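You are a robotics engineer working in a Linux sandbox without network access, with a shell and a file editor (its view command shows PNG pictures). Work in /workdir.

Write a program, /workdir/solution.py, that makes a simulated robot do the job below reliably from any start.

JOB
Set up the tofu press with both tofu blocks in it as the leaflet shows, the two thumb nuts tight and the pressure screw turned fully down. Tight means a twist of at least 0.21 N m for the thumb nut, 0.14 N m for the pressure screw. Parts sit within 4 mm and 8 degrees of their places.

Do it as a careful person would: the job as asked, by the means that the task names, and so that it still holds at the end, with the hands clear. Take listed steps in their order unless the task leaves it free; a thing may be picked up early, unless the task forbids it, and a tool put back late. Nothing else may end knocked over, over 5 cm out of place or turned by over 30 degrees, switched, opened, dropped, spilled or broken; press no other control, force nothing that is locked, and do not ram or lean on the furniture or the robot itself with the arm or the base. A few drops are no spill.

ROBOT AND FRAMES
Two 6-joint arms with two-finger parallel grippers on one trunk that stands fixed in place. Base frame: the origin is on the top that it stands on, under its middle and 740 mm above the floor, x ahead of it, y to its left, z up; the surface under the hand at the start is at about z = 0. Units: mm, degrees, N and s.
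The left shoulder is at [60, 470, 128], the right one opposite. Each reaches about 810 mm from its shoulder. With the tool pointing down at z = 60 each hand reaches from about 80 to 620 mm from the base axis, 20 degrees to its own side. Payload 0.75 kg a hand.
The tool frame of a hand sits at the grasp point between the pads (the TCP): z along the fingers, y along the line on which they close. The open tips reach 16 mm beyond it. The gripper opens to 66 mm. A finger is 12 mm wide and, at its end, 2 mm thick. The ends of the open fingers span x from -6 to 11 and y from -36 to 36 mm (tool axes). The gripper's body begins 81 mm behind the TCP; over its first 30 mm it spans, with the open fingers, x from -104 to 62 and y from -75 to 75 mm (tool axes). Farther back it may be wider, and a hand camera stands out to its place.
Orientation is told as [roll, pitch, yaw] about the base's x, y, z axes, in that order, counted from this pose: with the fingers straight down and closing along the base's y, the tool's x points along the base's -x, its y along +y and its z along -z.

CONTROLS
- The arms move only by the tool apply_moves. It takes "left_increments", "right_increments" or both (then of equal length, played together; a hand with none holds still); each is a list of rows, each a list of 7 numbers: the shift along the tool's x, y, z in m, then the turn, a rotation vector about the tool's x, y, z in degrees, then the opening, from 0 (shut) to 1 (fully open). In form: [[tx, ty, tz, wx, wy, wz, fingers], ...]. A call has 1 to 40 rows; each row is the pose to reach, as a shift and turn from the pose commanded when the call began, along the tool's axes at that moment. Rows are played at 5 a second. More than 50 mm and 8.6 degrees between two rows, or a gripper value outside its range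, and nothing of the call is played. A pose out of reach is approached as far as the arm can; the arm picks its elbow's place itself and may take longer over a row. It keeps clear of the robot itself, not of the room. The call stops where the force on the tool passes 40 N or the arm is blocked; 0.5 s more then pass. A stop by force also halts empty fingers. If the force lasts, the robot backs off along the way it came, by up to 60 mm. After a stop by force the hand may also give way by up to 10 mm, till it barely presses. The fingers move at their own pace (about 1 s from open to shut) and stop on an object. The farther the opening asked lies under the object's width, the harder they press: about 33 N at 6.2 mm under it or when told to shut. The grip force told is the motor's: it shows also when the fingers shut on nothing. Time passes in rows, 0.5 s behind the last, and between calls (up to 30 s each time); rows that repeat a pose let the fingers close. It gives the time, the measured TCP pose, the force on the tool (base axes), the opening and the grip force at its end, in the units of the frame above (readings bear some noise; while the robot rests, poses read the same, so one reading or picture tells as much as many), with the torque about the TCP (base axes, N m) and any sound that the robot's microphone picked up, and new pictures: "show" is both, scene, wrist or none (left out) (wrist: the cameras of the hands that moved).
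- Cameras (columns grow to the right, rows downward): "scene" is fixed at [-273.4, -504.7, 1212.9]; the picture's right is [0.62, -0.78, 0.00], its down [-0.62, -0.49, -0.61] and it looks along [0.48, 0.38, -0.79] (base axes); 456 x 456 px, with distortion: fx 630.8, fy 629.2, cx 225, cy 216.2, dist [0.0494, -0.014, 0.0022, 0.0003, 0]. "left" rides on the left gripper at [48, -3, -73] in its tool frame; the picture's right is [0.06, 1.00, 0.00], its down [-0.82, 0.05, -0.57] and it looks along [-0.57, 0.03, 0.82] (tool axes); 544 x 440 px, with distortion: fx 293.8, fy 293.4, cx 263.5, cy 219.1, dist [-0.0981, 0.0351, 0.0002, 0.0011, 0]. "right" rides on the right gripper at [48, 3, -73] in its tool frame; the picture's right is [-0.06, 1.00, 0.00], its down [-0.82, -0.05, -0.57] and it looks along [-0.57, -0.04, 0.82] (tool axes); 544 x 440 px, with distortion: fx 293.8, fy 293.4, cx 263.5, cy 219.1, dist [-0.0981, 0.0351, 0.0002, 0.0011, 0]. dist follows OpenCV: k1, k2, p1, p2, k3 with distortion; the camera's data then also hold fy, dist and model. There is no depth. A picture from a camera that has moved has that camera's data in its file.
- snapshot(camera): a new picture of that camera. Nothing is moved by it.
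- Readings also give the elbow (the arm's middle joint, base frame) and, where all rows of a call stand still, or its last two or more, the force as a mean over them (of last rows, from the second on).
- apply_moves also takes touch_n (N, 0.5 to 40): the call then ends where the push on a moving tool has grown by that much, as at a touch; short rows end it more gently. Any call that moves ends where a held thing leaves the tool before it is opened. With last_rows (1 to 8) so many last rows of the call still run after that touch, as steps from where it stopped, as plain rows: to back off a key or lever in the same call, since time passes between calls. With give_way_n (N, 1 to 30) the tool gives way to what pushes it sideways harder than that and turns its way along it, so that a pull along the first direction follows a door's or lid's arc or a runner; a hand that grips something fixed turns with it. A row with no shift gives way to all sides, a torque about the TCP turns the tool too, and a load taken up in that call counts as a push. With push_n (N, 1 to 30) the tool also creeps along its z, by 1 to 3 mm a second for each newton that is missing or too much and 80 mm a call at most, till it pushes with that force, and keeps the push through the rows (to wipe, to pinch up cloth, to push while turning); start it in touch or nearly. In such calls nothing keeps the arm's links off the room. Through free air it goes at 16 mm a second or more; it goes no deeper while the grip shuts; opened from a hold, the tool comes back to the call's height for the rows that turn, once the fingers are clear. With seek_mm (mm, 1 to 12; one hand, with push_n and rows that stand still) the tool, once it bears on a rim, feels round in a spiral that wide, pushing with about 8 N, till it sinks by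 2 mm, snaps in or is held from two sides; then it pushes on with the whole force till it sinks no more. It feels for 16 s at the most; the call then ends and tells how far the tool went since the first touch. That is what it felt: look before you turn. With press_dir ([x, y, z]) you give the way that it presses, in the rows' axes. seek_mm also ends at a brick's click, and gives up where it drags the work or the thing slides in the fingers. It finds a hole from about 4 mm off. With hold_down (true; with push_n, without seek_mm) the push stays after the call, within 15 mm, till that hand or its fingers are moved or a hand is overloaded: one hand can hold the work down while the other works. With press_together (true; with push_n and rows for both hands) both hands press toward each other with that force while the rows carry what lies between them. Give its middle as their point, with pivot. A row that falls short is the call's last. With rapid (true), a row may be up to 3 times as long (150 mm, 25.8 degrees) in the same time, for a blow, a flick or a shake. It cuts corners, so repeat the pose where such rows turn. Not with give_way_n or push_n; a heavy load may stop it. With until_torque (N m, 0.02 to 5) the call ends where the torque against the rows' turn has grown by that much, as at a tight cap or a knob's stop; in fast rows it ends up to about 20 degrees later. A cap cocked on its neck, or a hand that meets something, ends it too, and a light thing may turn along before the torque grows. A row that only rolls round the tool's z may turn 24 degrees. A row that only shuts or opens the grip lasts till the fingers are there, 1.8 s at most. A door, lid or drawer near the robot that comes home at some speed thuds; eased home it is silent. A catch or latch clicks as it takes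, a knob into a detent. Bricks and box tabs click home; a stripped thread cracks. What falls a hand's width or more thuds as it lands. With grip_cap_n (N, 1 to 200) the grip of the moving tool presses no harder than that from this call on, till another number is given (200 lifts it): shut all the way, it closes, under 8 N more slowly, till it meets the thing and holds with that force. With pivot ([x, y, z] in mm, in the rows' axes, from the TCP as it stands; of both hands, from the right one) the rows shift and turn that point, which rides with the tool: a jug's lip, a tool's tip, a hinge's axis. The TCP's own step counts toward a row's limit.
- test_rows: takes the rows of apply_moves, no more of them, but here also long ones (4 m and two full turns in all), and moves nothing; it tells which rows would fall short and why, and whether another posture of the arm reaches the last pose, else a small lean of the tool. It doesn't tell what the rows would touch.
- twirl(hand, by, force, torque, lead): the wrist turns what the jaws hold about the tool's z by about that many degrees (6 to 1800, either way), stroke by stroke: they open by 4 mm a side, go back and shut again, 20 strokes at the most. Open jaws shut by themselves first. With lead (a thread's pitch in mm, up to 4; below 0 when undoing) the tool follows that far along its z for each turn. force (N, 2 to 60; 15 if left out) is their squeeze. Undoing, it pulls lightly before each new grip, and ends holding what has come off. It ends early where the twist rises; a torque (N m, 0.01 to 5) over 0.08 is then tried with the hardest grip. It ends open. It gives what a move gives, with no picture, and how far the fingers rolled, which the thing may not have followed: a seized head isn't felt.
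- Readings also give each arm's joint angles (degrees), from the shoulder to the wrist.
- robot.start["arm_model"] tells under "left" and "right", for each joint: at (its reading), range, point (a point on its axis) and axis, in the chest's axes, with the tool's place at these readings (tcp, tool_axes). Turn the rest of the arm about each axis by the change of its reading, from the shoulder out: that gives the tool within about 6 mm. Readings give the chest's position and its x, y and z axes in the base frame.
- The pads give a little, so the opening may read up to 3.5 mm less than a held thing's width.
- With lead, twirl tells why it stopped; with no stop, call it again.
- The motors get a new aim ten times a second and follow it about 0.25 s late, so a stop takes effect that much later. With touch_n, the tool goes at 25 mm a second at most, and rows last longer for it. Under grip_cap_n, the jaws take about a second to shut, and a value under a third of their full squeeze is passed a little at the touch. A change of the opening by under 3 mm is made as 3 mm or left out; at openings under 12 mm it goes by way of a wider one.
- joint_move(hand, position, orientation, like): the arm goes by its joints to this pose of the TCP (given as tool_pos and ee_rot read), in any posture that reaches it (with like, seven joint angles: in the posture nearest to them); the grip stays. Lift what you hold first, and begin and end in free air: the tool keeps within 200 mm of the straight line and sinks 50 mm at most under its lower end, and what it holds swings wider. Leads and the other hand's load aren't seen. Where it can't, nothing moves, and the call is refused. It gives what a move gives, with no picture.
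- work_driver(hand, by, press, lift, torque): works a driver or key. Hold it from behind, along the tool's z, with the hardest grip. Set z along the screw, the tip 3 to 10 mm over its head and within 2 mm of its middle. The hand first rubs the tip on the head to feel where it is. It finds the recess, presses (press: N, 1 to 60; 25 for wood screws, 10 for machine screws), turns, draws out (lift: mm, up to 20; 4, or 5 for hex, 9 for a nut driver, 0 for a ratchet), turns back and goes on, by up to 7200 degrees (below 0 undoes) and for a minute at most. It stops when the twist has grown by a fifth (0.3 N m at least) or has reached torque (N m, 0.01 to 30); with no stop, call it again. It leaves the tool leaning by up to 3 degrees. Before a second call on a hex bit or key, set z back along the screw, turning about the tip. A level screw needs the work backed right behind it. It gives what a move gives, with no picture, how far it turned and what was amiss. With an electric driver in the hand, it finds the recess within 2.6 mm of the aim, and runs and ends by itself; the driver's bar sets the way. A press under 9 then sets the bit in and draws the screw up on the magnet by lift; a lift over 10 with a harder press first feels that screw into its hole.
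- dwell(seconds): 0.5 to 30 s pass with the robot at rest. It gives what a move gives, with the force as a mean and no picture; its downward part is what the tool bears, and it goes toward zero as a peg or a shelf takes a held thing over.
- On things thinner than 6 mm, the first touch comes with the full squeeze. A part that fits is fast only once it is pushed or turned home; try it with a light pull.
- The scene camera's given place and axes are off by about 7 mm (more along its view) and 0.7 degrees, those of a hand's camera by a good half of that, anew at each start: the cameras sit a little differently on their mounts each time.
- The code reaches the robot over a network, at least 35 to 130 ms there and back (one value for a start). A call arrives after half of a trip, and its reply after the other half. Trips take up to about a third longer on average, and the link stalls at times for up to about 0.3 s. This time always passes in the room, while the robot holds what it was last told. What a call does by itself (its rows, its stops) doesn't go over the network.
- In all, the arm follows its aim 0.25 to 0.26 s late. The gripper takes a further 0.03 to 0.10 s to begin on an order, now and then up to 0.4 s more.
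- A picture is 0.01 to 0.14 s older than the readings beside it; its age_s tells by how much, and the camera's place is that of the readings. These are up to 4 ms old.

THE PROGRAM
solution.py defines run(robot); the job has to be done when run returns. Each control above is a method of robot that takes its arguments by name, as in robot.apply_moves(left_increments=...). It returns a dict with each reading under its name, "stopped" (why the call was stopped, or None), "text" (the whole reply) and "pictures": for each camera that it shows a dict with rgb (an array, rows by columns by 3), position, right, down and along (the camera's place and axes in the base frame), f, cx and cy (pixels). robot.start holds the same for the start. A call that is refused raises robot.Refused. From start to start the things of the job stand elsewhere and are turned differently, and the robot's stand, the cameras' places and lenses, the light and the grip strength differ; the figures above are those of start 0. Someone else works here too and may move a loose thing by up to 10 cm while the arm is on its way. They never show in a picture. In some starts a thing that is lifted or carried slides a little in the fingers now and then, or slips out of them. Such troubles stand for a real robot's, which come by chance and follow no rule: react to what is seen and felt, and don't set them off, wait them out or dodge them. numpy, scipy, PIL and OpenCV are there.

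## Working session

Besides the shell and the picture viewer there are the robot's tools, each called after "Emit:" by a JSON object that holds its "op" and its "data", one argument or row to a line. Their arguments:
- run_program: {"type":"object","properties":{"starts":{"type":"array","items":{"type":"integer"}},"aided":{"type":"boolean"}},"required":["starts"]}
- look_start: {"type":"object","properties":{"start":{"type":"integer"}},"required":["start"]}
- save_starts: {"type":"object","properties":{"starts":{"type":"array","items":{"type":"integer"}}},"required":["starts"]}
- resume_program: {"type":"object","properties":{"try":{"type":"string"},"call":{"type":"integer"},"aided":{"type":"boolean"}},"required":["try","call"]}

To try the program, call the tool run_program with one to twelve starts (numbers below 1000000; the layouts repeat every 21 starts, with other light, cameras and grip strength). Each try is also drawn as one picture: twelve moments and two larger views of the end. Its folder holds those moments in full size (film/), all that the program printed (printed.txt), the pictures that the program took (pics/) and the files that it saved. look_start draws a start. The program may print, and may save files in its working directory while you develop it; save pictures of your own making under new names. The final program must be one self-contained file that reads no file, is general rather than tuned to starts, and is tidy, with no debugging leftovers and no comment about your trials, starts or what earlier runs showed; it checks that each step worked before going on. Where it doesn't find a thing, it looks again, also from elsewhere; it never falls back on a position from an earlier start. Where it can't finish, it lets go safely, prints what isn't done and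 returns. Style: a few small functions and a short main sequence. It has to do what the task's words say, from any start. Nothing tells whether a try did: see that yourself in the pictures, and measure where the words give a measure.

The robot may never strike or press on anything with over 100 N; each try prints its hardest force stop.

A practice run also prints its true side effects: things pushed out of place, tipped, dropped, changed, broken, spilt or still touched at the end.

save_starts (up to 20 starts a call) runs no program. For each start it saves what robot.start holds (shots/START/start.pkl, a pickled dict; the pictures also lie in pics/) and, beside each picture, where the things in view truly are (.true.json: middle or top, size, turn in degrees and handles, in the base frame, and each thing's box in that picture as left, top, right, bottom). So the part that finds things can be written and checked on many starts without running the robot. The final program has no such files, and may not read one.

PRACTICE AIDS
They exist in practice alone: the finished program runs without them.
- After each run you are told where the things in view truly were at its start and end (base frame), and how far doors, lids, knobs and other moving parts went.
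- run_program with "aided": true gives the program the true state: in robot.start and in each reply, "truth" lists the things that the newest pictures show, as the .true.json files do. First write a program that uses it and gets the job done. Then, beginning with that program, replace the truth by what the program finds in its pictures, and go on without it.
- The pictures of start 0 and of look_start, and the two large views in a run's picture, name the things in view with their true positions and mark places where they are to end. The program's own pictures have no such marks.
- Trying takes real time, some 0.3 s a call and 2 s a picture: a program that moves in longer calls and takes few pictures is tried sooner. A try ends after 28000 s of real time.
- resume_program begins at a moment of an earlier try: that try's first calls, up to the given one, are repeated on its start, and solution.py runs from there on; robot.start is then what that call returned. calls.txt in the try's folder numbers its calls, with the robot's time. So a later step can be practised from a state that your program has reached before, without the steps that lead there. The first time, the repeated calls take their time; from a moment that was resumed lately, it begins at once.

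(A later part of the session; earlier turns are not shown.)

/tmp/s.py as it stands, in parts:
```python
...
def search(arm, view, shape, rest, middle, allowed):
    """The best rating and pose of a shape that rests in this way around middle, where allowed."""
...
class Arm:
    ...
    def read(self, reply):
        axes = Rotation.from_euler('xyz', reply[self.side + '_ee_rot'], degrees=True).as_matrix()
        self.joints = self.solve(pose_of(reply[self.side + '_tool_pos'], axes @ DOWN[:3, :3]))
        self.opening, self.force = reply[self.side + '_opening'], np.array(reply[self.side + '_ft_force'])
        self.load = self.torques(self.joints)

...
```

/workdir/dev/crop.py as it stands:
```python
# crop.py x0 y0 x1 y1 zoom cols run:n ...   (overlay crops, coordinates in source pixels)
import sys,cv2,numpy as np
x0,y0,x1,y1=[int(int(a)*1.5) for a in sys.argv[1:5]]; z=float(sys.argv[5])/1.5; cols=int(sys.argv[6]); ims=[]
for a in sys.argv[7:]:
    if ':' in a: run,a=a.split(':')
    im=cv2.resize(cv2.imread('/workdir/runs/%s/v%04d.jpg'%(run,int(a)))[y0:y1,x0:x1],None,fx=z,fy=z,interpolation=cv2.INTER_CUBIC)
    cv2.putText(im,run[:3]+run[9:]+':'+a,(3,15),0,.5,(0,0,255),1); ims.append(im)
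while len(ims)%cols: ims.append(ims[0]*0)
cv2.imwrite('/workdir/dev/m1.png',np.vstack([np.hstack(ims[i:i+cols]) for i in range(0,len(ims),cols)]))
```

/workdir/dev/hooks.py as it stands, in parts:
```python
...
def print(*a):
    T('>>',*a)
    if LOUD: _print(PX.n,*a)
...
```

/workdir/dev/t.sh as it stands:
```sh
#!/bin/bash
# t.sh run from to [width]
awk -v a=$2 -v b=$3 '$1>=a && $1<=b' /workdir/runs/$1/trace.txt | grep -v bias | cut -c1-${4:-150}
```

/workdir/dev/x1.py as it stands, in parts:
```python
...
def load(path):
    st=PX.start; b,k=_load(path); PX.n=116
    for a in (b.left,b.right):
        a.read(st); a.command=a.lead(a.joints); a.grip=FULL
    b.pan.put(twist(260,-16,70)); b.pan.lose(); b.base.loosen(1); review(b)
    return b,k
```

```bash
cd /workdir; python3 - <<'E'
import pickle,glob,numpy as np,re
np.set_printoptions(precision=2,suppress=True)
for run in sorted(glob.glob('runs/04[5-9]_start*')+glob.glob('runs/05*_start*')):
    try: tr=open(run+'/trace.txt').read().split('\n')
    except: continue
    k=[i for i,l in enumerate(tr) if '== step 11' in l]
    if not k: continue
    # the last obs before first pinch
    last=None; res=None
    for l in tr[k[0]:]:
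        if 'obs pressure screw True' in l: last=int(l.split()[0])
        if 'grip_cap_n' in l: res=l; break
    if last is None: continue
    try: d=pickle.load(open(run+'/l%04d.pkl'%last,'rb'))
    except: continue
    t=[t for t in d['truth'] if t.get('name')=='pressure screw']
    p=[p for n,p,h in d['parts'] if n=='pressure screw'][0]
    fails=[l.split(': ',1)[1][:22] for l in tr[k[0]:] if '>> pressure screw:' in l]
    s=int(run.split('start')[1])
    print(run[5:],s%21,(t[0]['centre'],t[0]['tilt']) if t else None,'est tilt %.0f'%np.degrees(np.arccos(p[2,2])),'slant %.0f'%np.degrees(np.arccos(-(np.linalg.inv(p)@d['tcp'])[2,2])),re.search(r'op [\d.]+',res).group(0) if res else '',fails)
E
```

```text
045_start14 14 ([269.0, -232.0, 18.0], 71) est tilt 69 slant 55 op 38.1 ['the pressure screw doe']
045_start26 5 ([263.0, -131.0, 24.0], 90) est tilt 89 slant 55 op 38.1 []
045_start30 9 ([268.0, -249.0, 18.0], 70) est tilt 66 slant 35 op 38.3 []
045_start34 13 ([113.0, -168.0, 20.0], 90) est tilt 89 slant 75 op 10.1 ['the right arm was stop']
045_start42 0 ([514.0, -339.0, 24.0], 90) est tilt 93 slant 64 op 38.1 ['the pressure screw is ', 'the right arm has no w', 'the right arm has no w', 'the right arm has no w', 'the right arm has no w']
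045_start46 4 ([439.0, -358.0, 24.0], 90) est tilt 88 slant 75 op 9.9 ['the right arm was stop', 'the right arm was stop', 'the right arm was stop', 'the right arm was stop', 'the right arm was stop']
045_start70 7 ([375.0, -243.0, 24.0], 90) est tilt 86 slant 55 op 38.4 []
045_start94 10 ([423.0, -422.0, 27.0], 84) est tilt 87 slant 105 op 10.1 []
046_start100 16 ([461.0, -379.0, 24.0], 90) est tilt 88 slant 75 op 38.0 []
046_start101 17 ([495.0, -348.0, 24.0], 90) est tilt 89 slant 75 op 38.5 []
046_start102 18 ([475.0, -317.0, 24.0], 90) est tilt 90 slant 74 op 38.2 []
046_start103 19 ([282.0, -369.0, 24.0], 90) est tilt 89 slant 55 op 38.4 []
046_start111 6 ([563.0, -227.0, 14.0], 70) est tilt 69 slant 75 op 38.1 []
046_start42 0 ([514.0, -339.0, 24.0], 90) est tilt 86 slant 84 op 38.4 []
046_start46 4 ([435.0, -357.0, 24.0], 90) est tilt 90 slant 105 op 10.2 []
046_start95 11 ([404.0, -358.0, 33.0], 0) est tilt 0 slant 65 op 38.4 []
046_start96 12 ([480.0, -103.0, 24.0], 90) est tilt 88 slant 55 op 38.4 []
046_start99 15 ([165.0, -202.0, 24.0], 90) est tilt 89 slant 54 op 38.1 []
048_start107 2 ([474.0, -307.0, 24.0], 90) est tilt 89 slant 75 op 38.4 []
048_start108 3 ([517.0, -275.0, 20.0], 90) est tilt 88 slant 73 op 38.4 []
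048_start110 5 ([263.0, -131.0, 24.0], 90) est tilt 87 slant 55 op 38.6 []
048_start112 7 ([379.0, -250.0, 24.0], 90) est tilt 88 slant 55 op 38.4 []
048_start113 8 ([260.0, -381.0, 24.0], 90) est tilt 88 slant 55 op 38.5 []
048_start114 9 ([268.0, -249.0, 18.0], 70) est tilt 68 slant 35 op 38.4 []
048_start115 10 ([423.0, -422.0, 27.0], 84) est tilt 82 slant 76 op 10.3 []
048_start116 11 ([404.0, -358.0, 33.0], 0) est tilt 1 slant 65 op 38.3 []
048_start117 12 ([481.0, -96.0, 24.0], 90) est tilt 88 slant 55 op 38.2 []
048_start118 13 ([113.0, -168.0, 20.0], 90) est tilt 92 slant 90 op 10.3 []
048_start119 14 ([270.0, -232.0, 18.0], 71) est tilt 69 slant 35 op 38.5 []
051_start126 0 ([512.0, -335.0, 24.0], 90) est tilt 88 slant 66 op 38.1 []
051_start127 1 ([389.0, -319.0, 24.0], 90) est tilt 88 slant 75 op 38.6 []
051_start128 2 ([474.0, -307.0, 24.0], 90) est tilt 89 slant 74 op 38.4 ['the pressure screw doe']
051_start129 3 ([517.0, -275.0, 20.0], 90) est tilt 84 slant 71 op 38.6 ['the pressure screw doe', 'the right arm was stop']
051_start130 4 ([439.0, -358.0, 24.0], 90) est tilt 89 slant 90 op 10.2 []
051_start131 5 ([263.0, -131.0, 24.0], 90) est tilt 85 slant 55 op 38.4 []
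051_start132 6 ([563.0, -227.0, 14.0], 70) est tilt 88 slant 105 op 0.0 ['the fingers shut to 0 ', 'the fingers shut to 0 ', 'the fingers could not ']
051_start133 7 ([379.0, -250.0, 24.0], 90) est tilt 88 slant 55 op 38.2 []
051_start134 8 ([260.0, -380.0, 24.0], 90) est tilt 88 slant 55 op 38.4 []
051_start135 9 ([268.0, -249.0, 18.0], 70) est tilt 68 slant 35 op 38.3 []
051_start136 10 ([423.0, -422.0, 27.0], 84) est tilt 81 slant 75 op 10.0 []
051_start137 11 ([404.0, -358.0, 33.0], 0) est tilt 0 slant 65 op 38.6 ['the pressure screw doe']
```

```bash
cd /workdir; python3 dev/moved.py 051 | cut -c1-200; dev/t.sh 051_start128 780 850 170 | grep -v "apply r" 
```

```text
cross bar False 051:126 290 n [0.87, 0.67, 129]  m [0.98, 0.72, 129] [0 0 0 0 1 0]
cross bar False 051:126 842 n [0.75, 0.69, 94]  m [0.95, 0.75, 94] [0 0 0 0 0 0]
cross bar False 051:127 379 n [0.75, 0.55, 82]  m [0.9, 0.63, 83] [0 0 0 0 0 0]
cross bar False 051:127 462 n [0.75, 0.6, 88]  m [0.95, 0.66, 87] [0 0 0 0 0 0]
cross bar False 051:129 357 n [0.76, 0.48, 92]  m [0.91, 0.61, 93] [0 0 0 0 0 0]
cross bar False 051:129 469 n [0.71, 0.6, 88] [0.8, 0.69, 87] m [0.89, 0.67, 91] [1 0 0 0 0 0]
cross bar False 051:131 301 n [0.85, 0.69, 129]  m [0.96, 0.77, 128] [0 0 0 0 1 0]
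cross bar False 051:131 422 n [0.75, 0.67, 121]  m [0.91, 0.73, 121] [0 0 0 0 0 0]
cross bar False 051:133 515 n [0.75, 0.63, 78]  m [0.93, 0.67, 78] [0 0 0 0 0 0]
cross bar False 051:134 390 n [0.75, 0.63, 87]  m [0.96, 0.68, 86] [0 0 0 0 0 0]
cross bar False 051:134 534 n [0.72, 0.67, 132] [0.77, 0.71, 132] m [0.86, 0.72, 131] [0 2 0 0 0 1]
cross bar False 051:136 316 n [0.88, 0.71, 130]  m [0.99, 0.75, 128] [0 0 0 0 0 0]
cross bar False 051:136 619 n [0.65, 0.65, 101] [0.7, 0.68, 101] m [0.86, 0.65, 100] [0 1 0 0 0 1]
cross bar False 051:136 754 n [0.64, 0.65, 87] [0.73, 0.71, 87] m [0.82, 0.69, 88] [ 0  0  0  0  0 -1]
cross bar False 051:137 378 n [0.83, 0.76, 152]  m [0.96, 0.77, 153] [-1  0  0  0  0  0]
cross bar False 051:137 462 n [0.78, 0.59, 83]  m [0.92, 0.67, 84] [0 0 0 0 0 0]
cross bar False 051:137 641 n [0.77, 0.72, 129]  m [0.94, 0.74, 128] [0 2 0 0 0 1]
cross bar False 051:137 654 n [0.81, 0.55, 123]  m [0.94, 0.72, 126] [ 0 -2  0  0  0 -1]
cross bar False 051:137 944 n [0.75, 0.68, 99]  m [0.96, 0.79, 99] [0 0 0 0 0 0]
drip pan False 051:133 57 n [0, 0.47, 0] [0.46, 0.59, 240] m [0.86, 0.79, 241] [-19   2   0   0   0   0]
drip pan False 051:134 64 n [0.78, 0.82, 253]  m [0.88, 0.87, 252] [ 0  0  0 -1  1  0]
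drip pan False 051:137 101 n [0.85, 0.74, 156]  m [0.95, 0.79, 154] [0 0 3 0 1 0]
drip pan True 051:129 74 n [0.82, 0.82, 142]  m [0.94, 0.83, 143] [0 0 0 0 0 0]
drip pan True 051:130 72 n [0.78, 0.76, 125]  m [0.94, 0.79, 126] [-1  0 -1 -1  1  0]
drip pan True 051:133 89 n [0.65, 0.64, 145] [0.74, 0.75, 146] m [0.82, 0.75, 147] [0 1 0 0 0 0]
drip pan True 051:134 47 n [0.78, 0.83, 149]  m [0.92, 0.84, 150] [-1  0 -1  0  0  0]
drip pan True 051:136 65 n [0.76, 0.65, 137]  m [0.92, 0.71, 139] [-2  0  0  0  1  0]
drip pan True 051:137 85 n [0.76, 0.69, 154]  m [0.87, 0.74, 154] [ 1  1  0  0  0 -1]
drip pan True 051:137 88 n [0.47, 0.69, 154] [0.86, 0.69, 154] m [0.94, 0.79, 135] [-1 -2 -3 -1 -2  1]
mold False 051:127 214 n [0.81, 0.71, 155]  m [0.88, 0.79, 154] [0 0 0 0 0 0]
mold False 051:129 147 n [0.88, 0.71, 125]  m [0.95, 0.78, 124] [0 0 0 0 0 0]
mold False 051:130 170 n [0.87, 0.65, 119]  m [0.92, 0.74, 119] [0 0 0 0 0 0]
mold False 051:133 221 n [0.62, 0.49, 160] [0.67, 0.58, 160] m [0.69, 0.62, 160] [1 0 0 0 0 0]
mold False 051:134 159 n [0.85, 0.69, 129]  m [0.92, 0.78, 129] [0 0 0 0 0 0]
mold False 051:136 158 n [0.87, 0.66, 112]  m [0.9, 0.77, 112] [0 0 0 0 0 0]
mold True 051:127 111 n [0.8, 0.69, 147]  m [0.95, 0.7, 144] [0 0 0 0 0 0]
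pressing plate False 051:129 255 n [0.72, 0.73, 99] [0.72, 0.79, 99] m [0.9, 0.73, 99] [ 0  0 -1  0  1  0]
pressing plate False 051:133 296 n [0.76, 0.67, 83]  m [0.86, 0.75, 83] [ 0  0  0  1  0 -1]
pressing plate False 051:136 244 n [0.71, 0.78, 144] [0.71, 0.8, 144] m [0.86, 0.77, 144] [0 0 1 0 0 0]
pressure screw False 051:127 410 n [0.74, 0.76, 84] [0.82, 0.73, 83] m [0.87, 0.88, 88] [ 3 -3 -2  7  9  8]
pressure screw False 051:128 813 n [0.71, 0.85, 48] [0.79, 0.81, 48] m [0.92, 0.87, 48] [ 1 -2  4 -3  3  0]
pressure screw False 051:129 305 n [0.68, 0.81, 84] [0.7, 0.78, 84] m [0.87, 0.82, 82] [ 0  0 -2  2 11  2]
pressure screw False 051:130 846 n [0.75, 0.79, 48]  m [0.95, 0.82, 48] [ 0  0 -2  0  0 -6]
pressure screw False 051:132 755 n [0.78, 0.8, 48]  m [0.92, 0.85, 48] [1 2 2 0 0 8]
pressure screw False 051:133 344 n [0.75, 0.75, 44]  m [0.96, 0.73, 45] [0 0 0 0 0 0]
pressure screw False 051:133 378 n [0.46, 0.65, 30] [0.45, 0.65, 30] m [0.91, 0.66, 31] [-1  1  0  2 -4 -1]
pressure screw False 051:135 751 n [0.75, 0.85, 48]  m [0.96, 0.85, 48] [2 2 1 0 0 2]
pressure screw False 051:136 803 n [0.73, 0.86, 48] [0.82, 0.81, 48] m [0.91, 0.87, 48] [ 1  1  1  0  0 -1]
pressure screw False 051:136 815 n [0.72, 0.89, 48] [0.8, 0.82, 48] m [0.92, 0.89, 48] [ 1  2 -2  0  1 -5]
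pressure screw False 051:137 308 n [0, 0.44, 0] [0, 0.49, 0] m [1.0, 0.56, 10] [0 0 0 0 0 0]
pressure screw False 051:137 585 n [0, 0.18, 0] [0, 0.18, 0] m [0.8, 0.58, 19] [0 0 0 0 0 0]
pressure screw False 051:137 920 n [0.74, 0.84, 48] [0.81, 0.8, 48] m [0.9, 0.87, 48] [ 2 -1  3 -3  3  0]
pressure screw True 051:129 694 n [0.81, 0.71, 64]  m [0.92, 0.82, 65] [ 4  0  1 -1  4  0]
pressure screw True 051:130 764 n [0.89, 0.8, 69]  m [0.95, 0.91, 71] [ 3  0 -1  0  1  0]
thumb nut False 051:127 288 n [0, 0.51, 0] [0, 0.47, 0] m [1.0, 0.52, 10] [0 0 0 0 0 0]
thumb nut False 051:131 309 n [0, 0.43, 0] [0, 0.48, 0] m [0.74, 0.49, 12] [0 0 0 0 0 0]
thumb nut False 051:131 375 n [0, 0.18, 0] [0, 0.18, 0] m [0.78, 0.65, 18] [0 0 0 0 0 0]
thumb nut False 051:131 377 n [0, 0.18, 0] [0, 0.18, 0] m [0.83, 0.57, 15] [0 0 0 0 0 0]
thumb nut True 051:126 380 n [0.83, 0.69, 46]  m [0.99, 0.78, 47] [0 0 0 0 0 1]
thumb nut True 051:129 530 n [0.83, 0.65, 42]  m [0.98, 0.78, 43] [0 0 0 1 0 0]
thumb nut True 051:130 581 n [0.79, 0.61, 46]  m [0.98, 0.79, 48] [ 0  0  0 -1  0  8]
thumb nut True 051:131 390 n [0.86, 0.64, 42]  m [0.93, 0.81, 45] [ 0  0  0  0 -1 -4]
thumb nut True 051:131 395 n [0.8, 0.65, 44]  m [0.93, 0.81, 44] [ 0  0  0  0  0 -2]
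thumb nut True 051:131 545 n [0.85, 0.64, 46]  m [0.97, 0.76, 46] [0 0 0 0 0 0]
thumb nut True 051:133 426 n [0.8, 0.65, 45]  m [0.95, 0.78, 47] [ 0  0  0  0  0 -1]
thumb nut True 051:133 454 n [0.75, 0.63, 46]  m [0.92, 0.77, 46] [0 0 0 0 0 0]
thumb nut True 051:133 462 n [0.85, 0.61, 46]  m [1.0, 0.8, 47] [0 0 0 0 0 1]
thumb nut True 051:133 607 n [0.81, 0.61, 46]  m [0.97, 0.8, 46] [0 0 0 0 0 4]
thumb nut True 051:134 514 n [0.31, 0.59, 42] [0.29, 0.54, 42] m [0.86, 0.77, 43] [1 0 0 0 1 6]
thumb nut True 051:135 390 n [0.83, 0.68, 42]  m [0.94, 0.81, 42] [ 0  0  0  0  0 -5]
thumb nut True 051:136 545 n [0.72, 0.63, 42] [0.8, 0.75, 42] m [0.91, 0.75, 44] [ 0  0  0  0  0 -6]
tofu block False 051:133 247 n [0, 0.43, 0] [0.59, 0.57, 27] m [0.67, 0.62, 34] [ 0  4  5  8 -6  1]
tofu block False 051:137 149 n [0, 0.18, 0] [0, 0.18, 0] m [0.79, 0.5, 17] [0 0 0 0 0 0]
tofu block False 051:137 151 n [0, 0.18, 0] [0, 0.18, 0] m [0.79, 0.53, 20] [0 0 0 0 0 0]
tofu block True 051:130 140 n [0.6, 0.54, 54] [0.62, 0.6, 54] m [0.96, 0.79, 57] [  0   0 -11  -1   0   0]
tofu block True 051:132 163 n [0, 0.46, 0] [0.53, 0.54, 52] m [0.98, 0.77, 53] [ 0  0 -9  0 -1  0]
tofu block True 051:133 153 n [0.58, 0.51, 51] [0.67, 0.76, 51] m [0.99, 0.7, 53] [ 0  0 -6  1  1  0]
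tofu block True 051:133 218 n [0, 0.43, 0] [0.61, 0.61, 26] m [0.76, 0.61, 45] [-3  0 24  1 -2  0]
tofu block True 051:133 221 n [0, 0.44, 0] [0.61, 0.55, 49] m [0.81, 0.49, 51] [0 0 0 0 0 0]
tofu block True 051:133 223 n [0, 0.37, 0] [0.57, 0.49, 42] m [0.74, 0.64, 52] [  3   0 -20   2   6  -1]
tofu block True 051:133 227 n [0.66, 0.52, 51] [0.7, 0.7, 52] m [0.95, 0.79, 52] [ 0  0 -4 -3 -4  1]
tofu block True 051:135 135 n [0.6, 0.55, 52] [0.62, 0.58, 51] m [0.87, 0.69, 53] [ 1  0 -6  0  1  0]
tofu block True 051:137 232 n [0.49, 0.55, 54] [0.59, 0.66, 55] m [0.88, 0.78, 57] [ 0  0 -9  0  0  0]
washer False 051:127 351 n [0.63, 0.56, 29] [0.7, 0.66, 29] m [0.91, 0.63, 30] [ 0  0  1 -5  3  0]
washer False 051:129 362 n [0, 0.34, 0] [0.55, 0.62, 30] m [0.83, 0.55, 34] [-2  0  0  1 -2  0]
washer False 051:133 370 n [0.78, 0.53, 33]  m [0.9, 0.68, 31] [0 0 1 0 0 0]
washer False 051:136 349 n [0, 0.41, 0] [0.54, 0.53, 30] m [0.8, 0.61, 35] [-1  0  0  0 -2  0]
washer True 051:130 345 n [0.75, 0.64, 38]  m [0.9, 0.72, 38] [0 0 0 0 0 0]
784    glide True [-0.3  0.5  3.8] [ 0.3 -0.3  0. ]
786 >> regrip [0.1 0.3 1.9]
791    obs base True r0.81 s0.99/134 shift [ 0.1  0.5 -0.  -0.   0.   0.1] at [245.  -27.2  -0. ]
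791    obs cross bar True r0.63 s0.72/90 r0.68 s0.90/91 shift [ 0. -0.  0.  0.  0. -0.] at [244.9 -27.5 113.6]
791    obs pressure screw True r0.87 s0.66/48 r0.83 s0.87/48 r0.89 s0.80/48 shift [ 0.2  0.  -1.4 -0.  -0.  -7.8] at [245.1 -27.6 156.6]
799    glide True [-1.2  0.3  1.7] [ 0.2 -0.2 -0.1]
801 >> regrip [ 0.2 -0.   0.5]
809 >> strain 0.91
813    obs base True r0.82 s0.99/149 shift [ 0.1 -0.1 -0.  -0.   0.   0.1] at [245.3 -27.   -0. ]
813    obs cross bar True r0.67 s0.77/100 r0.68 s0.77/100 shift [ 0. -0.  0. -0.  0. -0.] at [245.1 -27.6 113.6]
813    obs pressure screw True r0.85 s0.71/48 r0.81 s0.79/48 r0.87 s0.92/48 shift [ 1.4 -1.8  3.6 -2.9  2.6  0.5] at [246.1 -29.7 159.8]
813 >> off pressure screw [ 1.4 -1.8  3.6 -2.9  2.6  0.5]
813 >> pressure screw: the pressure screw does not sit right
814 apply l [261.1 422.7 261. ] F [0.2 0.3 0.6] M 0.01 op 65.5 0.0 
818    obs base True r0.79 s0.78/259 r0.79 s0.78/259 shift [ 0.4  0.5 -0.   0.  -0.   0.1] at [245.8 -26.6  -0. ]
819    obs mold True r0.78 s0.90/224 r0.79 s0.89/224 shift [-0.  0. -0.  0. -0. -0.] at [245.3 -26.4  26.9]
819    obs cross bar True r0.78 s0.89/118 r0.79 s0.89/119 shift [-0. -0. -0.  0.  0. -0.] at [245.7 -27.5 113.6]
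820 test every row is in reach
824    obs base True r0.84 s1.00/148 shift [-0.6 -0.6 -0.  -0.   0.   0.1] at [245.1 -27.3  -0. ]
824    obs cross bar True r0.71 s0.81/93 r0.72 s0.80/94 shift [ 0. -0.  0.  0. -0. -0.] at [244.9 -28.2 113.6]
824    obs pressure screw True r0.87 s0.77/48 r0.87 s0.86/48 shift [ 0.1  0.1 -2.7 -0.   0.   8.2] at [245.  -28.2 157. ]
831    glide True [0.2 0.1 2.1] [-0.2 -0.3  0. ]
833 >> regrip [0.1 0.1 0.9]
838    obs base True r0.80 s0.99/120 shift [-0.1  0.4 -0.  -0.  -0.   0.1] at [245.1 -26.9  -0.1]
838    obs cross bar True r0.65 s0.67/78 r0.71 s0.79/79 r0.69 s0.69/75 r0.72 s0.78/78 shift [ 0. -0.  0.  0.  0. -0.] at [245.1 -27.5 113.6]
838    obs pressure screw True r0.84 s0.70/48 r0.81 s0.83/48 r0.84 s0.89/48 shift [ 0.1 -0.1 -0.5 -0.  -0.  -0.3] at [245.1 -27.7 156.5]
845    glide True [-1.1  0.3  2.3] [-0.3 -0.   0. ]
847 >> regrip [ 0.1 -0.1  0.4]
```

```bash
cd /workdir; dev/t.sh 051_start137 890 960 170 | grep -v "apply r" 
```

```text
890    glide True [ 0.1  0.6 -0.4] [-0.2 -0.4 -0. ]
892 >> regrip [-0.2  0.2  1.7]
897    obs base True r0.80 s0.99/139 shift [ 0.2 -0.1 -0.  -0.  -0.   0. ] at [236.5 -27.   -0.9]
897    obs cross bar True r0.68 s0.71/100 r0.79 s0.96/100 shift [ 0.  0.  0.  0.  0. -0.] at [235.7 -25.9 112.7]
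897    obs pressure screw True r0.88 s0.77/48 r0.88 s0.90/48 shift [ 0.2 -0.  -0.9  0.  -0.   2.6] at [235.9 -26.1 156. ]
905    glide True [0.6 0.2 0.7] [-0.4  0.3  0. ]
907 >> regrip [ 0.2 -0.1  0.8]
916 >> strain 0.53
920    obs base True r0.79 s0.99/136 shift [ 0.2 -0.  -0.  -0.  -0.   0. ] at [236.5 -26.6  -0.9]
920    obs cross bar True r0.63 s0.58/113 r0.75 s0.86/114 r0.67 s0.65/113 r0.76 s0.86/114 shift [ 0. -0.  0.  0.  0. -0.] at [235.7 -25.9 112.7]
920    obs pressure screw True r0.84 s0.74/48 r0.80 s0.81/48 r0.87 s0.90/48 shift [ 1.7 -1.4  3.3 -2.7  3.1 -0.2] at [237.1 -27.6 158.6]
920 >> off pressure screw [ 1.7 -1.4  3.3 -2.7  3.1 -0.2]
920 >> pressure screw: the pressure screw does not sit right
921 apply l [256.4 427.  264.3] F [-0.2  0.6  0.9] M -0.02 op 66.0 0.2 
925    obs base True r0.78 s0.76/241 r0.78 s0.76/240 shift [-0.2 -0.9 -0.  -0.  -0.   0. ] at [236.8 -25.8  -0.9]
926    obs mold True r0.77 s0.90/224 r0.78 s0.91/224 shift [-0.  0.  0. -0. -0. -0.] at [237.1 -25.1  26. ]
926    obs cross bar True r0.79 s0.90/123 r0.80 s0.90/122 shift [-0.  -0.1 -0.   0.  -0.  -0. ] at [236.1 -25.5 112.7]
927 test every row is in reach
931    obs base True r0.83 s0.99/127 shift [-0.   1.  -0.  -0.  -0.   0.1] at [236.8 -27.   -0.9]
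931    obs cross bar True r0.69 s0.79/87 r0.68 s0.79/87 shift [-0.  0.  0.  0. -0. -0.] at [235.9 -26.4 112.7]
931    obs pressure screw True r0.87 s0.80/48 r0.89 s0.85/48 shift [ 0.   0.3 -2.6  0.   0.   4.2] at [235.8 -26.3 155.9]
937    glide True [-0.1 -0.5  0.3] [-0.  -0.3  0. ]
939 >> regrip [0.  0.3 0.7]
944    obs base True r0.80 s0.99/139 shift [ 0.4 -0.1  0.  -0.   0.  -0.1] at [236.4 -26.8  -0.9]
944    obs cross bar True r0.68 s0.75/99 r0.79 s0.96/99 shift [ 0.  0.  0.  0.  0. -0.] at [235.6 -25.9 112.7]
944    obs pressure screw True r0.88 s0.78/48 r0.87 s0.93/48 shift [ 0.2 -0.  -0.3 -0.  -0.  -0.5] at [235.8 -26.1 155.6]
951    glide True [-0.2  0.1 -0.7] [-0.   0.3  0. ]
953 >> regrip [ 0.2 -0.   0.4]
```

```bash
cd /workdir; n=$(grep "== step 11" runs/051_start129/trace.txt | cut -d' ' -f1); dev/t.sh 051_start129 $n 745 150 | grep -v "search\|test "
```

```text
677    obs base True r0.73 s1.00/92 shift [ 0.1 -0.   0.   0.  -0.  -0.1] at [246.1 -19.3  -0.7]
677    obs cross bar True r0.72 s0.89/103 r0.72 s0.89/103 shift [-0. -0.  0. -0. -0.  0.] at [246.2 -19.4 112.8]
677    obs thumb nut True r0.76 s0.95/58 shift [-0.1  0.   0.2 -0.  -0.   1. ] at [154.6  -9.5 132.8]
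677 >> off thumb nut [-0.1  0.   0.2 -0.  -0.   1. ]
677 >> == step 11 pressure screw
678 apply r [ 474.8 -302.8  256.8] F [-5.7 -2.7 -3.3] M 0.12 op 66.0 0.0 
679    obs screw holder False r0.18 r0.18 r0.23 r0.24 shift [ 0. -0.  0. -0.  0.  0.] at [ 426.7 -354.9    3.4]
680 apply r [ 507.  -288.5  197.1] F [2.2 1.3 2.1] M 0.05 op 66.0 0.1 
681    obs pressure screw True r0.90 s0.96/81 shift [ 1.7  0.7  0.2 -1.4 -1.7 -0.5] at [ 538.9 -269.2   19.9]
683 apply r [ 555.2 -270.6   85.3] F [0.6 0.5 1.7] M 0.03 op 66.0 0.0 
684    obs pressure screw True r0.88 s0.92/86 shift [-1.8 -0.5 -1.3  0.2 -3.1 -1.1] at [ 537.6 -269.7   21.8]
685 apply r [ 540.9 -275.1   47. ] F [12.3  4.7 -0.9] M 0.09 op 58.1 0.0 
686    obs pressure screw True r0.83 s0.68/82 r0.79 s0.70/79 r0.76 s0.87/86 shift [-2.2  0.3  0.8 -0.  -2.3  2.8] at [ 538.1 -269.1   24. ]
687 apply r [ 541.9 -274.3   41.1] F [12.5  5.  -0.6] M -0.07 op 52.1 0.0 
688 apply r [ 541.9 -274.5   37.6] F [-3.3 -1.8  0.4] M 0.02 op 52.1 0.0 
689 apply r [ 541.8 -274.1   36.4] F [2.  0.6 1.7] M -0.07 op 52.1 0.1 
690 apply r [ 539.  -273.8   30.4] F [3.6 1.  2.5] M 0.05 op 52.1 0.0 
690    glide True [ 1.8 -1.   1.7] [-0.2  0.2  0.2]
691 apply r [ 538.7 -274.2   29.3] F [4.1 1.4 3.3] M 0.07 op 38.6 22.1 {'grip_cap_n': 200}
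692 apply r [ 538.6 -274.2   29.3] F [3.  0.1 3.2] M 0.08 op 38.6 22.2 
693 apply r [ 538.9 -273.9   66.5] F [ 0.7  0.  -3.5] M 0.05 op 38.6 22.6 
694    obs pressure screw True r0.71 s0.81/64 r0.82 s0.92/65 shift [ 4.2  0.1  1.1 -0.6  4.1 -0.1] at [ 539.6 -268.    56.9]
696 apply r [263.3 -42.2 219.4] F [ 4.9  5.8 -0.3] M -0.01 op 38.6 22.2 
697    obs base False r0.23 r0.21 r0.18 r0.23 shift [ 0. -0.  0. -0.  0. -0.] at [246.2 -19.3  -0.7]
697    obs cross bar True r0.66 s0.98/67 shift [ 0.  0. -0.  0. -0.  0.] at [245.4 -19.7 112.7]
697    obs pressure screw True r0.82 s0.89/64 r0.82 s0.91/62 shift [-0.1 -0.1 -0.   0.1 -0.4 -0.1] at [257.6 -32.2 218.1]
698 apply r [250.  -31.2 199.7] F [1.3 1.2 1.8] M 0.06 op 38.6 21.9 
699 apply r [250.6 -30.3 195.7] F [0.2 1.4 2.2] M 0.09 op 38.6 22.3 
700 apply r [249.9 -30.6 192.4] F [1.2 0.3 2. ] M -0.01 op 38.6 21.4 
701 apply r [249.8 -31.2 187.1] F [1.3 0.5 1.4] M 0.08 op 38.6 22.0 
702 apply r [251.6 -29.8 182.9] F [-0.2 -0.2  2.2] M 0.08 op 38.6 21.9 
702    glide True [-1.2 -0.7  0.4] [ 0.  -0.2 -0.1]
702 >> lowered pressure screw 29 [ 1.2  0.9 28.6] [-0.1 -0.2  0. ]
703    obs base False r0.18 r0.18 r0.18 r0.18 shift [ 0.  0.  0.  0. -0. -0.] at [245.2 -19.6  -0.8]
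703    obs cross bar True r0.72 s0.90/79 r0.71 s0.92/79 shift [ 0. -0. -0. -0. -0.  0.] at [245.3 -19.6 112.8]
703    obs pressure screw True r0.83 s0.85/63 r0.82 s0.91/65 shift [ 0.  -0.1 -0.   0.2  0.1  0.3] at [246.6 -19.6 182.8]
704 apply r [250.5 -30.1 179.9] F [2.  1.1 1.3] M -0.06 op 38.6 21.5 
705 apply r [250.9 -29.4 177.9] F [-0.4 -0.5  3. ] M -0.06 op 38.6 22.2 
706 apply r [250.5 -29.8 177.8] F [0.7 1.  6.8] M 0.05 op 38.6 21.2 
706    glide False [-0.  -1.3 -6. ] [0.7 0.7 0.7]
706 >> lowered pressure screw 17 [ 0.   0.4 23. ] [ 0.6  0.8 -0.8]
707 apply r [249.9 -30.3 191.9] F [ 0.4 -0.6 -4.1] M -0.11 op 38.6 22.1 
708 apply r [261.6 -42.5 218.9] F [ 1.8  0.3 -2. ] M 0.09 op 38.6 22.1 
709    obs base False r0.23 r0.23 r0.22 r0.24 shift [-0.  0.  0.  0.  0.  0.] at [245.1 -19.4  -0.8]
709    obs cross bar True r0.66 s0.99/77 shift [ 0. -0.  0.  0. -0.  0.] at [245.2 -19.6 112.8]
709    obs pressure screw True r0.84 s0.90/67 r0.86 s0.94/69 shift [ 1.7  0.   2.6 -0.8 -6.1 -0.5] at [254.1 -30.  218.6]
710 apply r [250.4 -31.6 197.9] F [0.5 0.8 1.9] M -0.01 op 38.6 21.6 
711 apply r [250.7 -31.4 193.9] F [0.6 0.1 2.1] M 0.09 op 38.6 22.5 
712 apply r [252.1 -30.4 191.1] F [0.7 0.2 3.1] M 0.02 op 38.6 22.4 
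713 apply r [250.9 -31.7 185. ] F [-0.8 -0.1  1.1] M -0.05 op 38.6 21.9 
714 apply r [251.2 -31.3 180.9] F [-0.1 -0.5  1.6] M 0.02 op 38.6 21.7 
714    glide True [0.3 0.3 1. ] [ 0.4 -1.  -0.4]
714 >> lowered pressure screw 29 [-0.5  0.6 28. ] [-0.5 -1.  -0.3]
715    obs base False r0.18 r0.18 r0.36 r0.42 shift [-0. -0.  0.  0. -0.  0.] at [245.  -19.4  -0.8]
715    obs cross bar True r0.66 s0.88/116 r0.66 s0.86/116 shift [-0. -0.  0.  0.  0.  0.] at [245.  -19.3 112.8]
715    obs pressure screw True r0.85 s0.89/65 r0.86 s0.90/63 shift [ 0.1 -0.1  0.   0.2 -0.1  0.3] at [244.8 -19.4 182.8]
716 apply r [251.4 -30.7 178.5] F [0.2 1.2 1.5] M -0.04 op 38.6 21.6 
717 apply r [251.3 -31.  178.4] F [1.6 0.8 4.2] M -0.06 op 38.6 22.0 
717    glide False [-0.2 -0.7 -8.4] [ 0.5 -0.1  0.5]
717 >> lowered pressure screw 17 [-0.1  0.6 25.4] [ 0.3 -0.1 -0.7]
718 apply r [250.1 -32.2 196.5] F [-0.9 -0.4 -3.4] M -0.05 op 38.6 21.7 
719 apply r [264.4 -41.4 217. ] F [-0.7 -0.8 -3.5] M 0.03 op 38.6 22.1 
720    obs base False r0.31 r0.31 r0.29 r0.30 shift [ 0.  0.  0.  0.  0. -0.] at [244.8 -19.2  -0.8]
720    obs cross bar True r0.69 s0.90/114 r0.69 s0.90/114 shift [-0. -0.  0.  0.  0.  0.] at [245.2 -19.7 112.8]
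720    obs pressure screw True r0.80 s0.74/66 r0.80 s0.94/68 shift [-0.4 -0.  -0.1  0.3 -2.1  0.1] at [256.9 -29.5 216. ]
721 apply r [249.  -30.9 198.4] F [0.7 1.  2.7] M 0.05 op 38.6 22.0 
722 apply r [250.1 -30.2 195.9] F [0.9 0.3 2.7] M 0.05 op 38.6 22.4 
723 apply r [249.9 -30.4 191.1] F [1.1 0.6 1.4] M 0.08 op 38.6 21.8 
724 apply r [250.3 -29.7 186.2] F [0.1 1.  2.4] M 0.06 op 38.6 22.2 
725 apply r [250.6 -29.6 181.4] F [-1.1  0.   2. ] M 0.05 op 38.6 21.7 
725    glide True [-0.6 -0.4  0.9] [-0.4 -0.9 -0.2]
725 >> lowered pressure screw 29 [ 0.2  1.  28.1] [-0.1 -0.9  0.4]
726    obs base False r0.18 r0.18 r0.18 r0.31 shift [-0.  0.  0. -0.  0. -0.] at [245.  -19.5  -0.8]
726    obs cross bar True r0.69 s0.87/117 r0.69 s0.87/117 shift [-0. -0.  0.  0.  0.  0.] at [245.1 -19.5 112.8]
726    obs pressure screw True r0.86 s0.91/69 shift [-0.5  0.  -0.1 -0.1 -0.9 -0. ] at [245.2 -18.5 183. ]
727 apply r [250.  -29.9 179.2] F [0.4 0.9 2.6] M -0.03 op 38.6 22.1 
728 apply r [249.5 -29.8 178.4] F [1.2 0.3 5.2] M -0.07 op 38.6 22.0 
728    glide False [ 0.5 -0.7 -8.1] [-0.4  0.7  0.3]
728 >> lowered pressure screw 17 [-0.4  0.  25.1] [0.4 0.7 0.3]
729 apply r [247.  -32.1 196.1] F [-0.6  0.2 -3.5] M -0.07 op 38.6 22.0 
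730 apply r [265.6 -42.1 216. ] F [ 0.7 -0.1 -3.7] M 0.08 op 38.6 22.1 
731    obs base False r0.34 r0.36 r0.32 r0.33 shift [ 0.  0. -0. -0. -0.  0.] at [244.8 -19.3  -0.8]
731    obs cross bar True r0.70 s0.90/117 r0.70 s0.90/117 shift [-0.  0.  0.  0.  0. -0.] at [245.2 -19.5 112.8]
731    obs pressure screw True r0.81 s0.90/65 shift [ 0.   0.1 -0.  -0.4  0.1  0.2] at [258.3 -30.4 214.8]
732 apply r [252.3 -31.4 199.1] F [1.3 1.9 1.7] M 0.04 op 38.6 22.1 
733 apply r [253.7 -30.5 196.2] F [1.5 1.  1.8] M 0.06 op 38.6 21.9 
734 apply r [252.5 -30.7 190.8] F [1.1 0.6 1.4] M -0.07 op 38.6 22.6 
735 apply r [251.7 -31.3 186.2] F [0.1 0.6 1.4] M 0.05 op 38.6 21.9 
736 apply r [252.2 -30.9 182.3] F [-0.6  0.8  2.1] M 0.05 op 38.6 22.2 
736    glide True [ 0.3 -0.   0.1] [-0.  -0.2 -0.1]
736 >> lowered pressure screw 29 [-0.4  0.2 28.9] [-0.1 -0.2  0. ]
737    obs base False r0.20 r0.18 r0.37 r0.42 shift [ 0.  0.  0.  0. -0.  0.] at [245.  -19.3  -0.8]
737    obs cross bar True r0.70 s0.87/116 r0.67 s0.87/116 shift [-0. -0.  0.  0.  0.  0.] at [245.  -19.4 112.8]
737    obs pressure screw True r0.84 s0.93/67 shift [-0.1 -0.1 -0.1  0.1 -0.4  0.1] at [246.6 -20.1 183.7]
738 apply r [252.6 -30.6 178.4] F [-0.2  0.1  2.2] M 0.1 op 38.6 22.0 
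739 apply r [252.4 -30.1 178.5] F [0.7 0.2 5.3] M 0.0 op 38.6 22.0 
740 apply r [252.7 -30.  178.5] F [0.3 0.5 5.3] M 0.01 op 38.6 22.2 
740    glide False [-0.2 -1.5 -8. ] [-0.   0.8  0.1]
740 >> lowered pressure screw 17 [ 0.6  0.9 25. ] [ 0.1  0.8 -0. ]
741 apply r [252.1 -31.5 193.5] F [-0.6 -1.  -4.9] M -0.08 op 38.6 21.8 
742 apply r [ 526.7 -273.5  208.1] F [-3.3 -1.2 -0.7] M 0.1 op 38.6 21.8 
743 apply r [ 540.1 -272.5   61. ] F [1.1 0.7 1.9] M -0.09 op 38.6 21.7 
744 apply r [ 537.8 -274.3   55.8] F [ 0.7 -0.2  1. ] M -0.09 op 38.6 21.7 
745 apply r [ 538.1 -274.1   52. ] F [-0.9 -1.9  0.3] M 0.02 op 38.6 21.7 
```

```bash
cd /workdir; n=$(grep "== step 11" runs/051_start128/trace.txt | cut -d' ' -f1); dev/t.sh 051_start128 $n 760 150 | grep "obs cross\|lowered" | head; python3 dev/crop.py 0 0 816 660 0.62 3 051_start129:697 051_start129:703 051_start129:715
```

```text
659    obs cross bar True r0.59 s0.73/57 r0.64 s0.79/57 r0.60 s0.72/57 r0.64 s0.81/57 shift [ 0.  0. -0. -0.  0. -0.] at [245.2 -26.9 113.6]
681    obs cross bar True r0.72 s0.95/93 shift [ 0.  0.  0.  0. -0. -0.] at [245.6 -27.5 113.6]
686 >> lowered pressure screw 29 [ 0.1  1.  29.4] [-0.1 -1.1  0.5]
687    obs cross bar True r0.71 s0.95/86 shift [ 0.  0. -0.  0. -0. -0.] at [245.5 -27.6 113.6]
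690 >> lowered pressure screw 17 [-0.4  0.6 17.1] [ 0.  -0.9  0.1]
694 >> lowered pressure screw 7 [-0.1  0.2 10.2] [0.1 0.1 0.3]
703    obs cross bar True r0.74 s0.85/94 r0.73 s0.84/94 shift [ 0. -0.  0.  0. -0. -0.] at [244.9 -28.1 113.6]
716    obs cross bar True r0.67 s0.79/90 r0.67 s0.80/90 shift [ 0.  0.  0.  0. -0. -0.] at [244.4 -28.1 113.6]
729    obs cross bar True r0.68 s0.81/91 r0.70 s0.82/92 shift [-0.  0.  0.  0. -0. -0.] at [244.5 -28.2 113.6]
741    obs cross bar True r0.76 s0.81/94 r0.73 s0.81/92 shift [ 0.  0.  0.  0. -0. -0.] at [244.7 -28.2 113.6]
```

View /workdir/dev/m1.png

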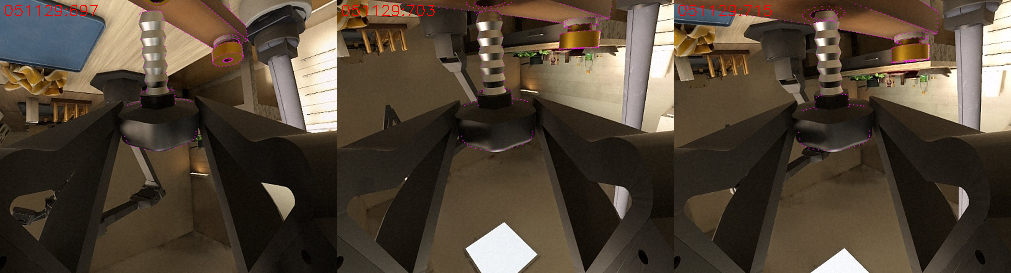

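```bash
cd /workdir; python3 - <<'E'
import pickle,glob,numpy as np,re
np.set_printoptions(precision=2,suppress=True)
out=[]
for run in sorted(glob.glob('runs/04[0-9]_start*')+glob.glob('runs/05*_start*')):
    try: tr=open(run+'/trace.txt').read().split('\n')
    except: continue
    last=None; cur=None
    for l in tr:
        if 'obs pressure screw True' in l: last=int(l.split()[0])
        if 'lowered pressure screw 29' in l and cur is None:
            try: d=pickle.load(open(run+'/l%04d.pkl'%last,'rb'))
            except: break
            p=[p for n,p,h in d['parts'] if n=='pressure screw'][0]
            cur=[round(np.degrees(np.arccos(-(np.linalg.inv(p)@d['tcp'])[2,2]))),run[5:],int(run.split('start')[1])%21,0]; out.append(cur)
        if 'lowered pressure screw 17' in l and cur: cur[3]+=1
        if '>> pressure screw:' in l: cur=None
for o in sorted(out): print(*o)
E
```

```text
35 048_start119 14 1
35 051_start135 9 1
36 048_start114 9 1
54 046_start96 12 1
54 046_start99 15 1
54 051_start134 8 1
55 046_start103 19 1
55 048_start110 5 1
55 048_start113 8 1
55 048_start117 12 1
55 051_start130 4 1
55 051_start131 5 2
55 051_start133 7 1
55 051_start136 10 1
56 048_start112 7 1
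65 048_start115 10 1
65 051_start126 0 1
65 051_start137 11 2
66 046_start95 11 1
66 048_start116 11 1
74 046_start100 16 3
74 046_start101 17 2
74 046_start46 4 1
74 048_start107 2 1
74 051_start132 6 1
75 046_start102 18 1
75 046_start111 6 1
75 046_start42 0 1
75 048_start108 3 2
75 048_start118 13 1
75 051_start127 1 1
75 051_start128 2 1
75 051_start129 3 1
79 051_start129 3 4
```

```bash
cd /workdir; dev/t.sh 051_start129 748 790 190 | grep -v "search\|test " | cut -c1-175; python3 - <<'E'
import pickle,numpy as np
np.set_printoptions(precision=2,suppress=True)
import glob
for f in sorted(glob.glob('runs/051_start129/l07[6-8]*.pkl'))[:5]:
    d=pickle.load(open(f,'rb')); print(d['n'],d['tcp'][:3,3],'z',d['tcp'][:3,2],'x',d['tcp'][:3,0],[ (t['centre'],t['yaw'],t['tilt']) for t in d['truth'] if t['name'] in('pressure screw','tofu press leaflet')])
E
```

```text
748 apply r [ 537.9 -274.2   39.3] F [ 1.1 -0.2  1.1] M 0.01 op 38.6 21.9 
749 apply r [ 537.6 -274.1   34.5] F [1.8 0.4 2.2] M -0.02 op 38.6 21.8 
750 apply r [ 537.4 -274.4   31.1] F [1.9 1.2 1.1] M -0.01 op 38.6 22.3 
751 apply r [ 537.4 -274.4   30. ] F [-1.3 -0.7  1. ] M 0.0 op 38.6 22.1 
751    glide True [ 0.6  0.4 -0.9] [-0.2 -0.4 -0. ]
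752 apply r [ 537.6 -274.2   26.9] F [4.5 1.6 0.6] M 0.0 op 47.9 0.0 
753 apply r [ 537.4 -274.3   26.7] F [3.6 1.9 1.1] M 0.0 op 47.9 0.1 
754 apply r [ 537.  -274.8   74.7] F [-0.1 -0.5 -4.2] M 0.05 op 47.9 0.0 
754 >> pressure screw: the pressure screw does not go in
755 apply l [266.3 425.5 262.4] F [ 0.   0.2 -0.7] M 0.02 op 66.0 0.1 
756 apply r [ 537.4 -273.9   75.6] F [ 3.2  1.1 -2.2] M 0.1 op 59.7 0.1 
757 apply r [ 536.5 -274.4  127. ] F [-10.7  -3.9  -2.3] M 0.02 op 59.7 0.1 
758 apply r [236.1 -58.8 231.1] F [-2.9 -7.7 -3.8] M -0.1 op 65.7 0.0 
759    obs base True r0.78 s0.81/259 r0.79 s0.81/258 shift [-0.7 -0.1 -0.  -0.  -0.  -0. ] at [245.4 -19.2  -0.8]
760    obs mold True r0.82 s0.85/224 r0.84 s0.86/224 shift [-0.  0. -0.  0. -0.  0.] at [245.4 -20.   26.2]
760    obs cross bar True r0.81 s0.96/175 shift [-0.  0.  0. -0.  0. -0.] at [245.9 -19.7 112.7]
761 apply r [ 475.2 -300.9  251.7] F [-7.2 -2.6 -3.5] M 0.05 op 65.7 0.0 
762    obs screw holder False r0.26 r0.18 r0.27 r0.27 shift [ 0.  0. -0. -0. -0.  0.] at [ 426.7 -354.9    3.4]
763 apply r [ 507.1 -284.7  195.1] F [5.1 1.6 2.6] M 0.05 op 65.7 0.2 
764    obs pressure screw True r0.88 s0.92/80 shift [ 2.3  0.4  0.6  0.9 -1.7 -1.3] at [ 537.5 -263.8   19.6]
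766 apply r [ 554.4 -263.6  109.2] F [-0.1  0.7 12.5] M 0.04 op 65.7 0.1 
767    obs pressure screw True r0.88 s0.98/83 shift [ 0.7 -0.2  0.7  0.5  1.4  1.3] at [ 538.3 -264.    19. ]
768 apply r [ 552.  -261.2  101.8] F [-10.6  -2.9  -1.2] M 0.01 op 57.8 0.0  stopped in row 3 (right hand): the force on the tool passed its limit at 40 N (the readings are fr
768 >> pressure screw: the right arm was stopped: stopped in row 3 (right hand): the force on the tool passed its limit at 40 N (the readings are from after the stop); the com
769 apply l [266.3 425.6 262.4] F [ 0.4  0.1 -0.8] M 0.01 op 66.0 0.1 
770 apply r [ 555.  -261.9  106.8] F [7.1 4.1 5.4] M -0.03 op 65.7 0.0 
771 apply r [ 544.7 -264.3  154.6] F [0.4 0.2 1.1] M 0.06 op 65.7 0.1 
772 apply r [237.2 -59.4 233.1] F [-3.2 -8.6 -3.8] M -0.02 op 65.7 0.2 
773    obs base True r0.79 s0.81/263 r0.79 s0.81/259 shift [ 0.4 -0.5 -0.  -0.  -0.  -0. ] at [245.4 -18.8  -0.8]
774    obs mold True r0.85 s0.85/224 r0.85 s0.87/224 shift [-0.  0. -0.  0. -0.  0.] at [245.4 -19.5  26.2]
774    obs cross bar True r0.81 s0.96/176 shift [-0. -0.  0. -0.  0. -0.] at [245.7 -19.2 112.7]
775 apply r [ 474.  -297.7  252.5] F [-6.  -1.5 -3.8] M 0.04 op 65.7 0.1 
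776    obs screw holder False r0.23 r0.23 r0.25 r0.26 shift [-0.  0.  0. -0.  0.  0.] at [ 426.8 -354.9    3.5]
777 apply r [ 506.3 -282.9  195.6] F [4.7 1.1 2.7] M 0.1 op 65.7 0.3 
778    obs pressure screw True r0.87 s0.94/79 shift [ 2.2  0.2  0.5  0.1 -1.   1.6] at [ 537.2 -263.7   19.3]
780 apply r [ 549.5 -273.    78.1] F [13.4  5.4  1.1] M -0.05 op 65.7 0.1 
781    obs pressure screw True r0.89 s0.92/83 shift [ 0.2 -0.2  0.5  0.5  1.2  1.6] at [ 537.8 -263.8   19.1]
782 apply r [ 547.7 -270.7   54.6] F [12.4  4.   0.4] M -0.07 op 57.8 0.0 
783    obs pressure screw True r0.87 s0.96/78 shift [-0.2 -0.1  0.   0.3  0.2  0.9] at [ 537.8 -263.9   19.3]
784 apply r [ 546.6 -272.9   47.5] F [13.3  5.1 -0.6] M -0.06 op 51.8 0.1 
785 apply r [ 545.6 -270.4   45.2] F [11.   4.5  0.1] M -0.06 op 51.8 0.0 
786 apply r [ 543.6 -270.3   38. ] F [13.   4.5 -0.8] M -0.07 op 51.8 0.0 
787 apply r [ 543.2 -270.4   35.4] F [12.7  3.7 -0.5] M 0.05 op 51.8 0.1 
788 apply r [ 542.2 -269.4   31.9] F [11.9  4.2 -1.9] M 0.06 op 51.8 0.1 
789 apply r [ 541.3 -270.2   27.2] F [11.5  4.6  0. ] M -0.09 op 51.8 0.2 
789    glide True [-0.3  0.  -0.1] [-0.  -0.2  0.1]
790 apply r [ 541.  -270.6   27.4] F [ 6.5  1.5 -0.5] M -0.06 op 38.6 21.8 {'grip_cap_n': 200}
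760 [231.1  -54.22 232.48] z [ 0.  0. -1.] x [-0.38 -0.92 -0.  ] [([515.0, -270.0, 20.0], 94.0, 90)]
762 [ 475.66 -295.11  253.17] z [ 0.1   0.04 -0.99] x [-0.92 -0.39 -0.1 ] [([515.0, -270.0, 20.0], 94.0, 90), ([648.0, -23.0, 133.0], -90.0, 0)]
764 [ 507.8  -278.79  196.11] z [ 0.01  0.01 -1.  ] x [-0.92 -0.39 -0.01] [([515.0, -270.0, 20.0], 94.0, 90), ([648.0, -23.0, 133.0], -90.0, 0)]
767 [ 555.26 -257.43  109.67] z [-0.16 -0.06 -0.99] x [-0.98 -0.1   0.17] [([515.0, -270.0, 20.0], 94.0, 90), ([660.0, -23.0, 139.0], -89.0, 4)]
773 [232.01 -54.52 234.46] z [-0.01  0.   -1.  ] x [-0.38 -0.92  0.  ] [([515.0, -270.0, 20.0], 94.0, 90)]
```

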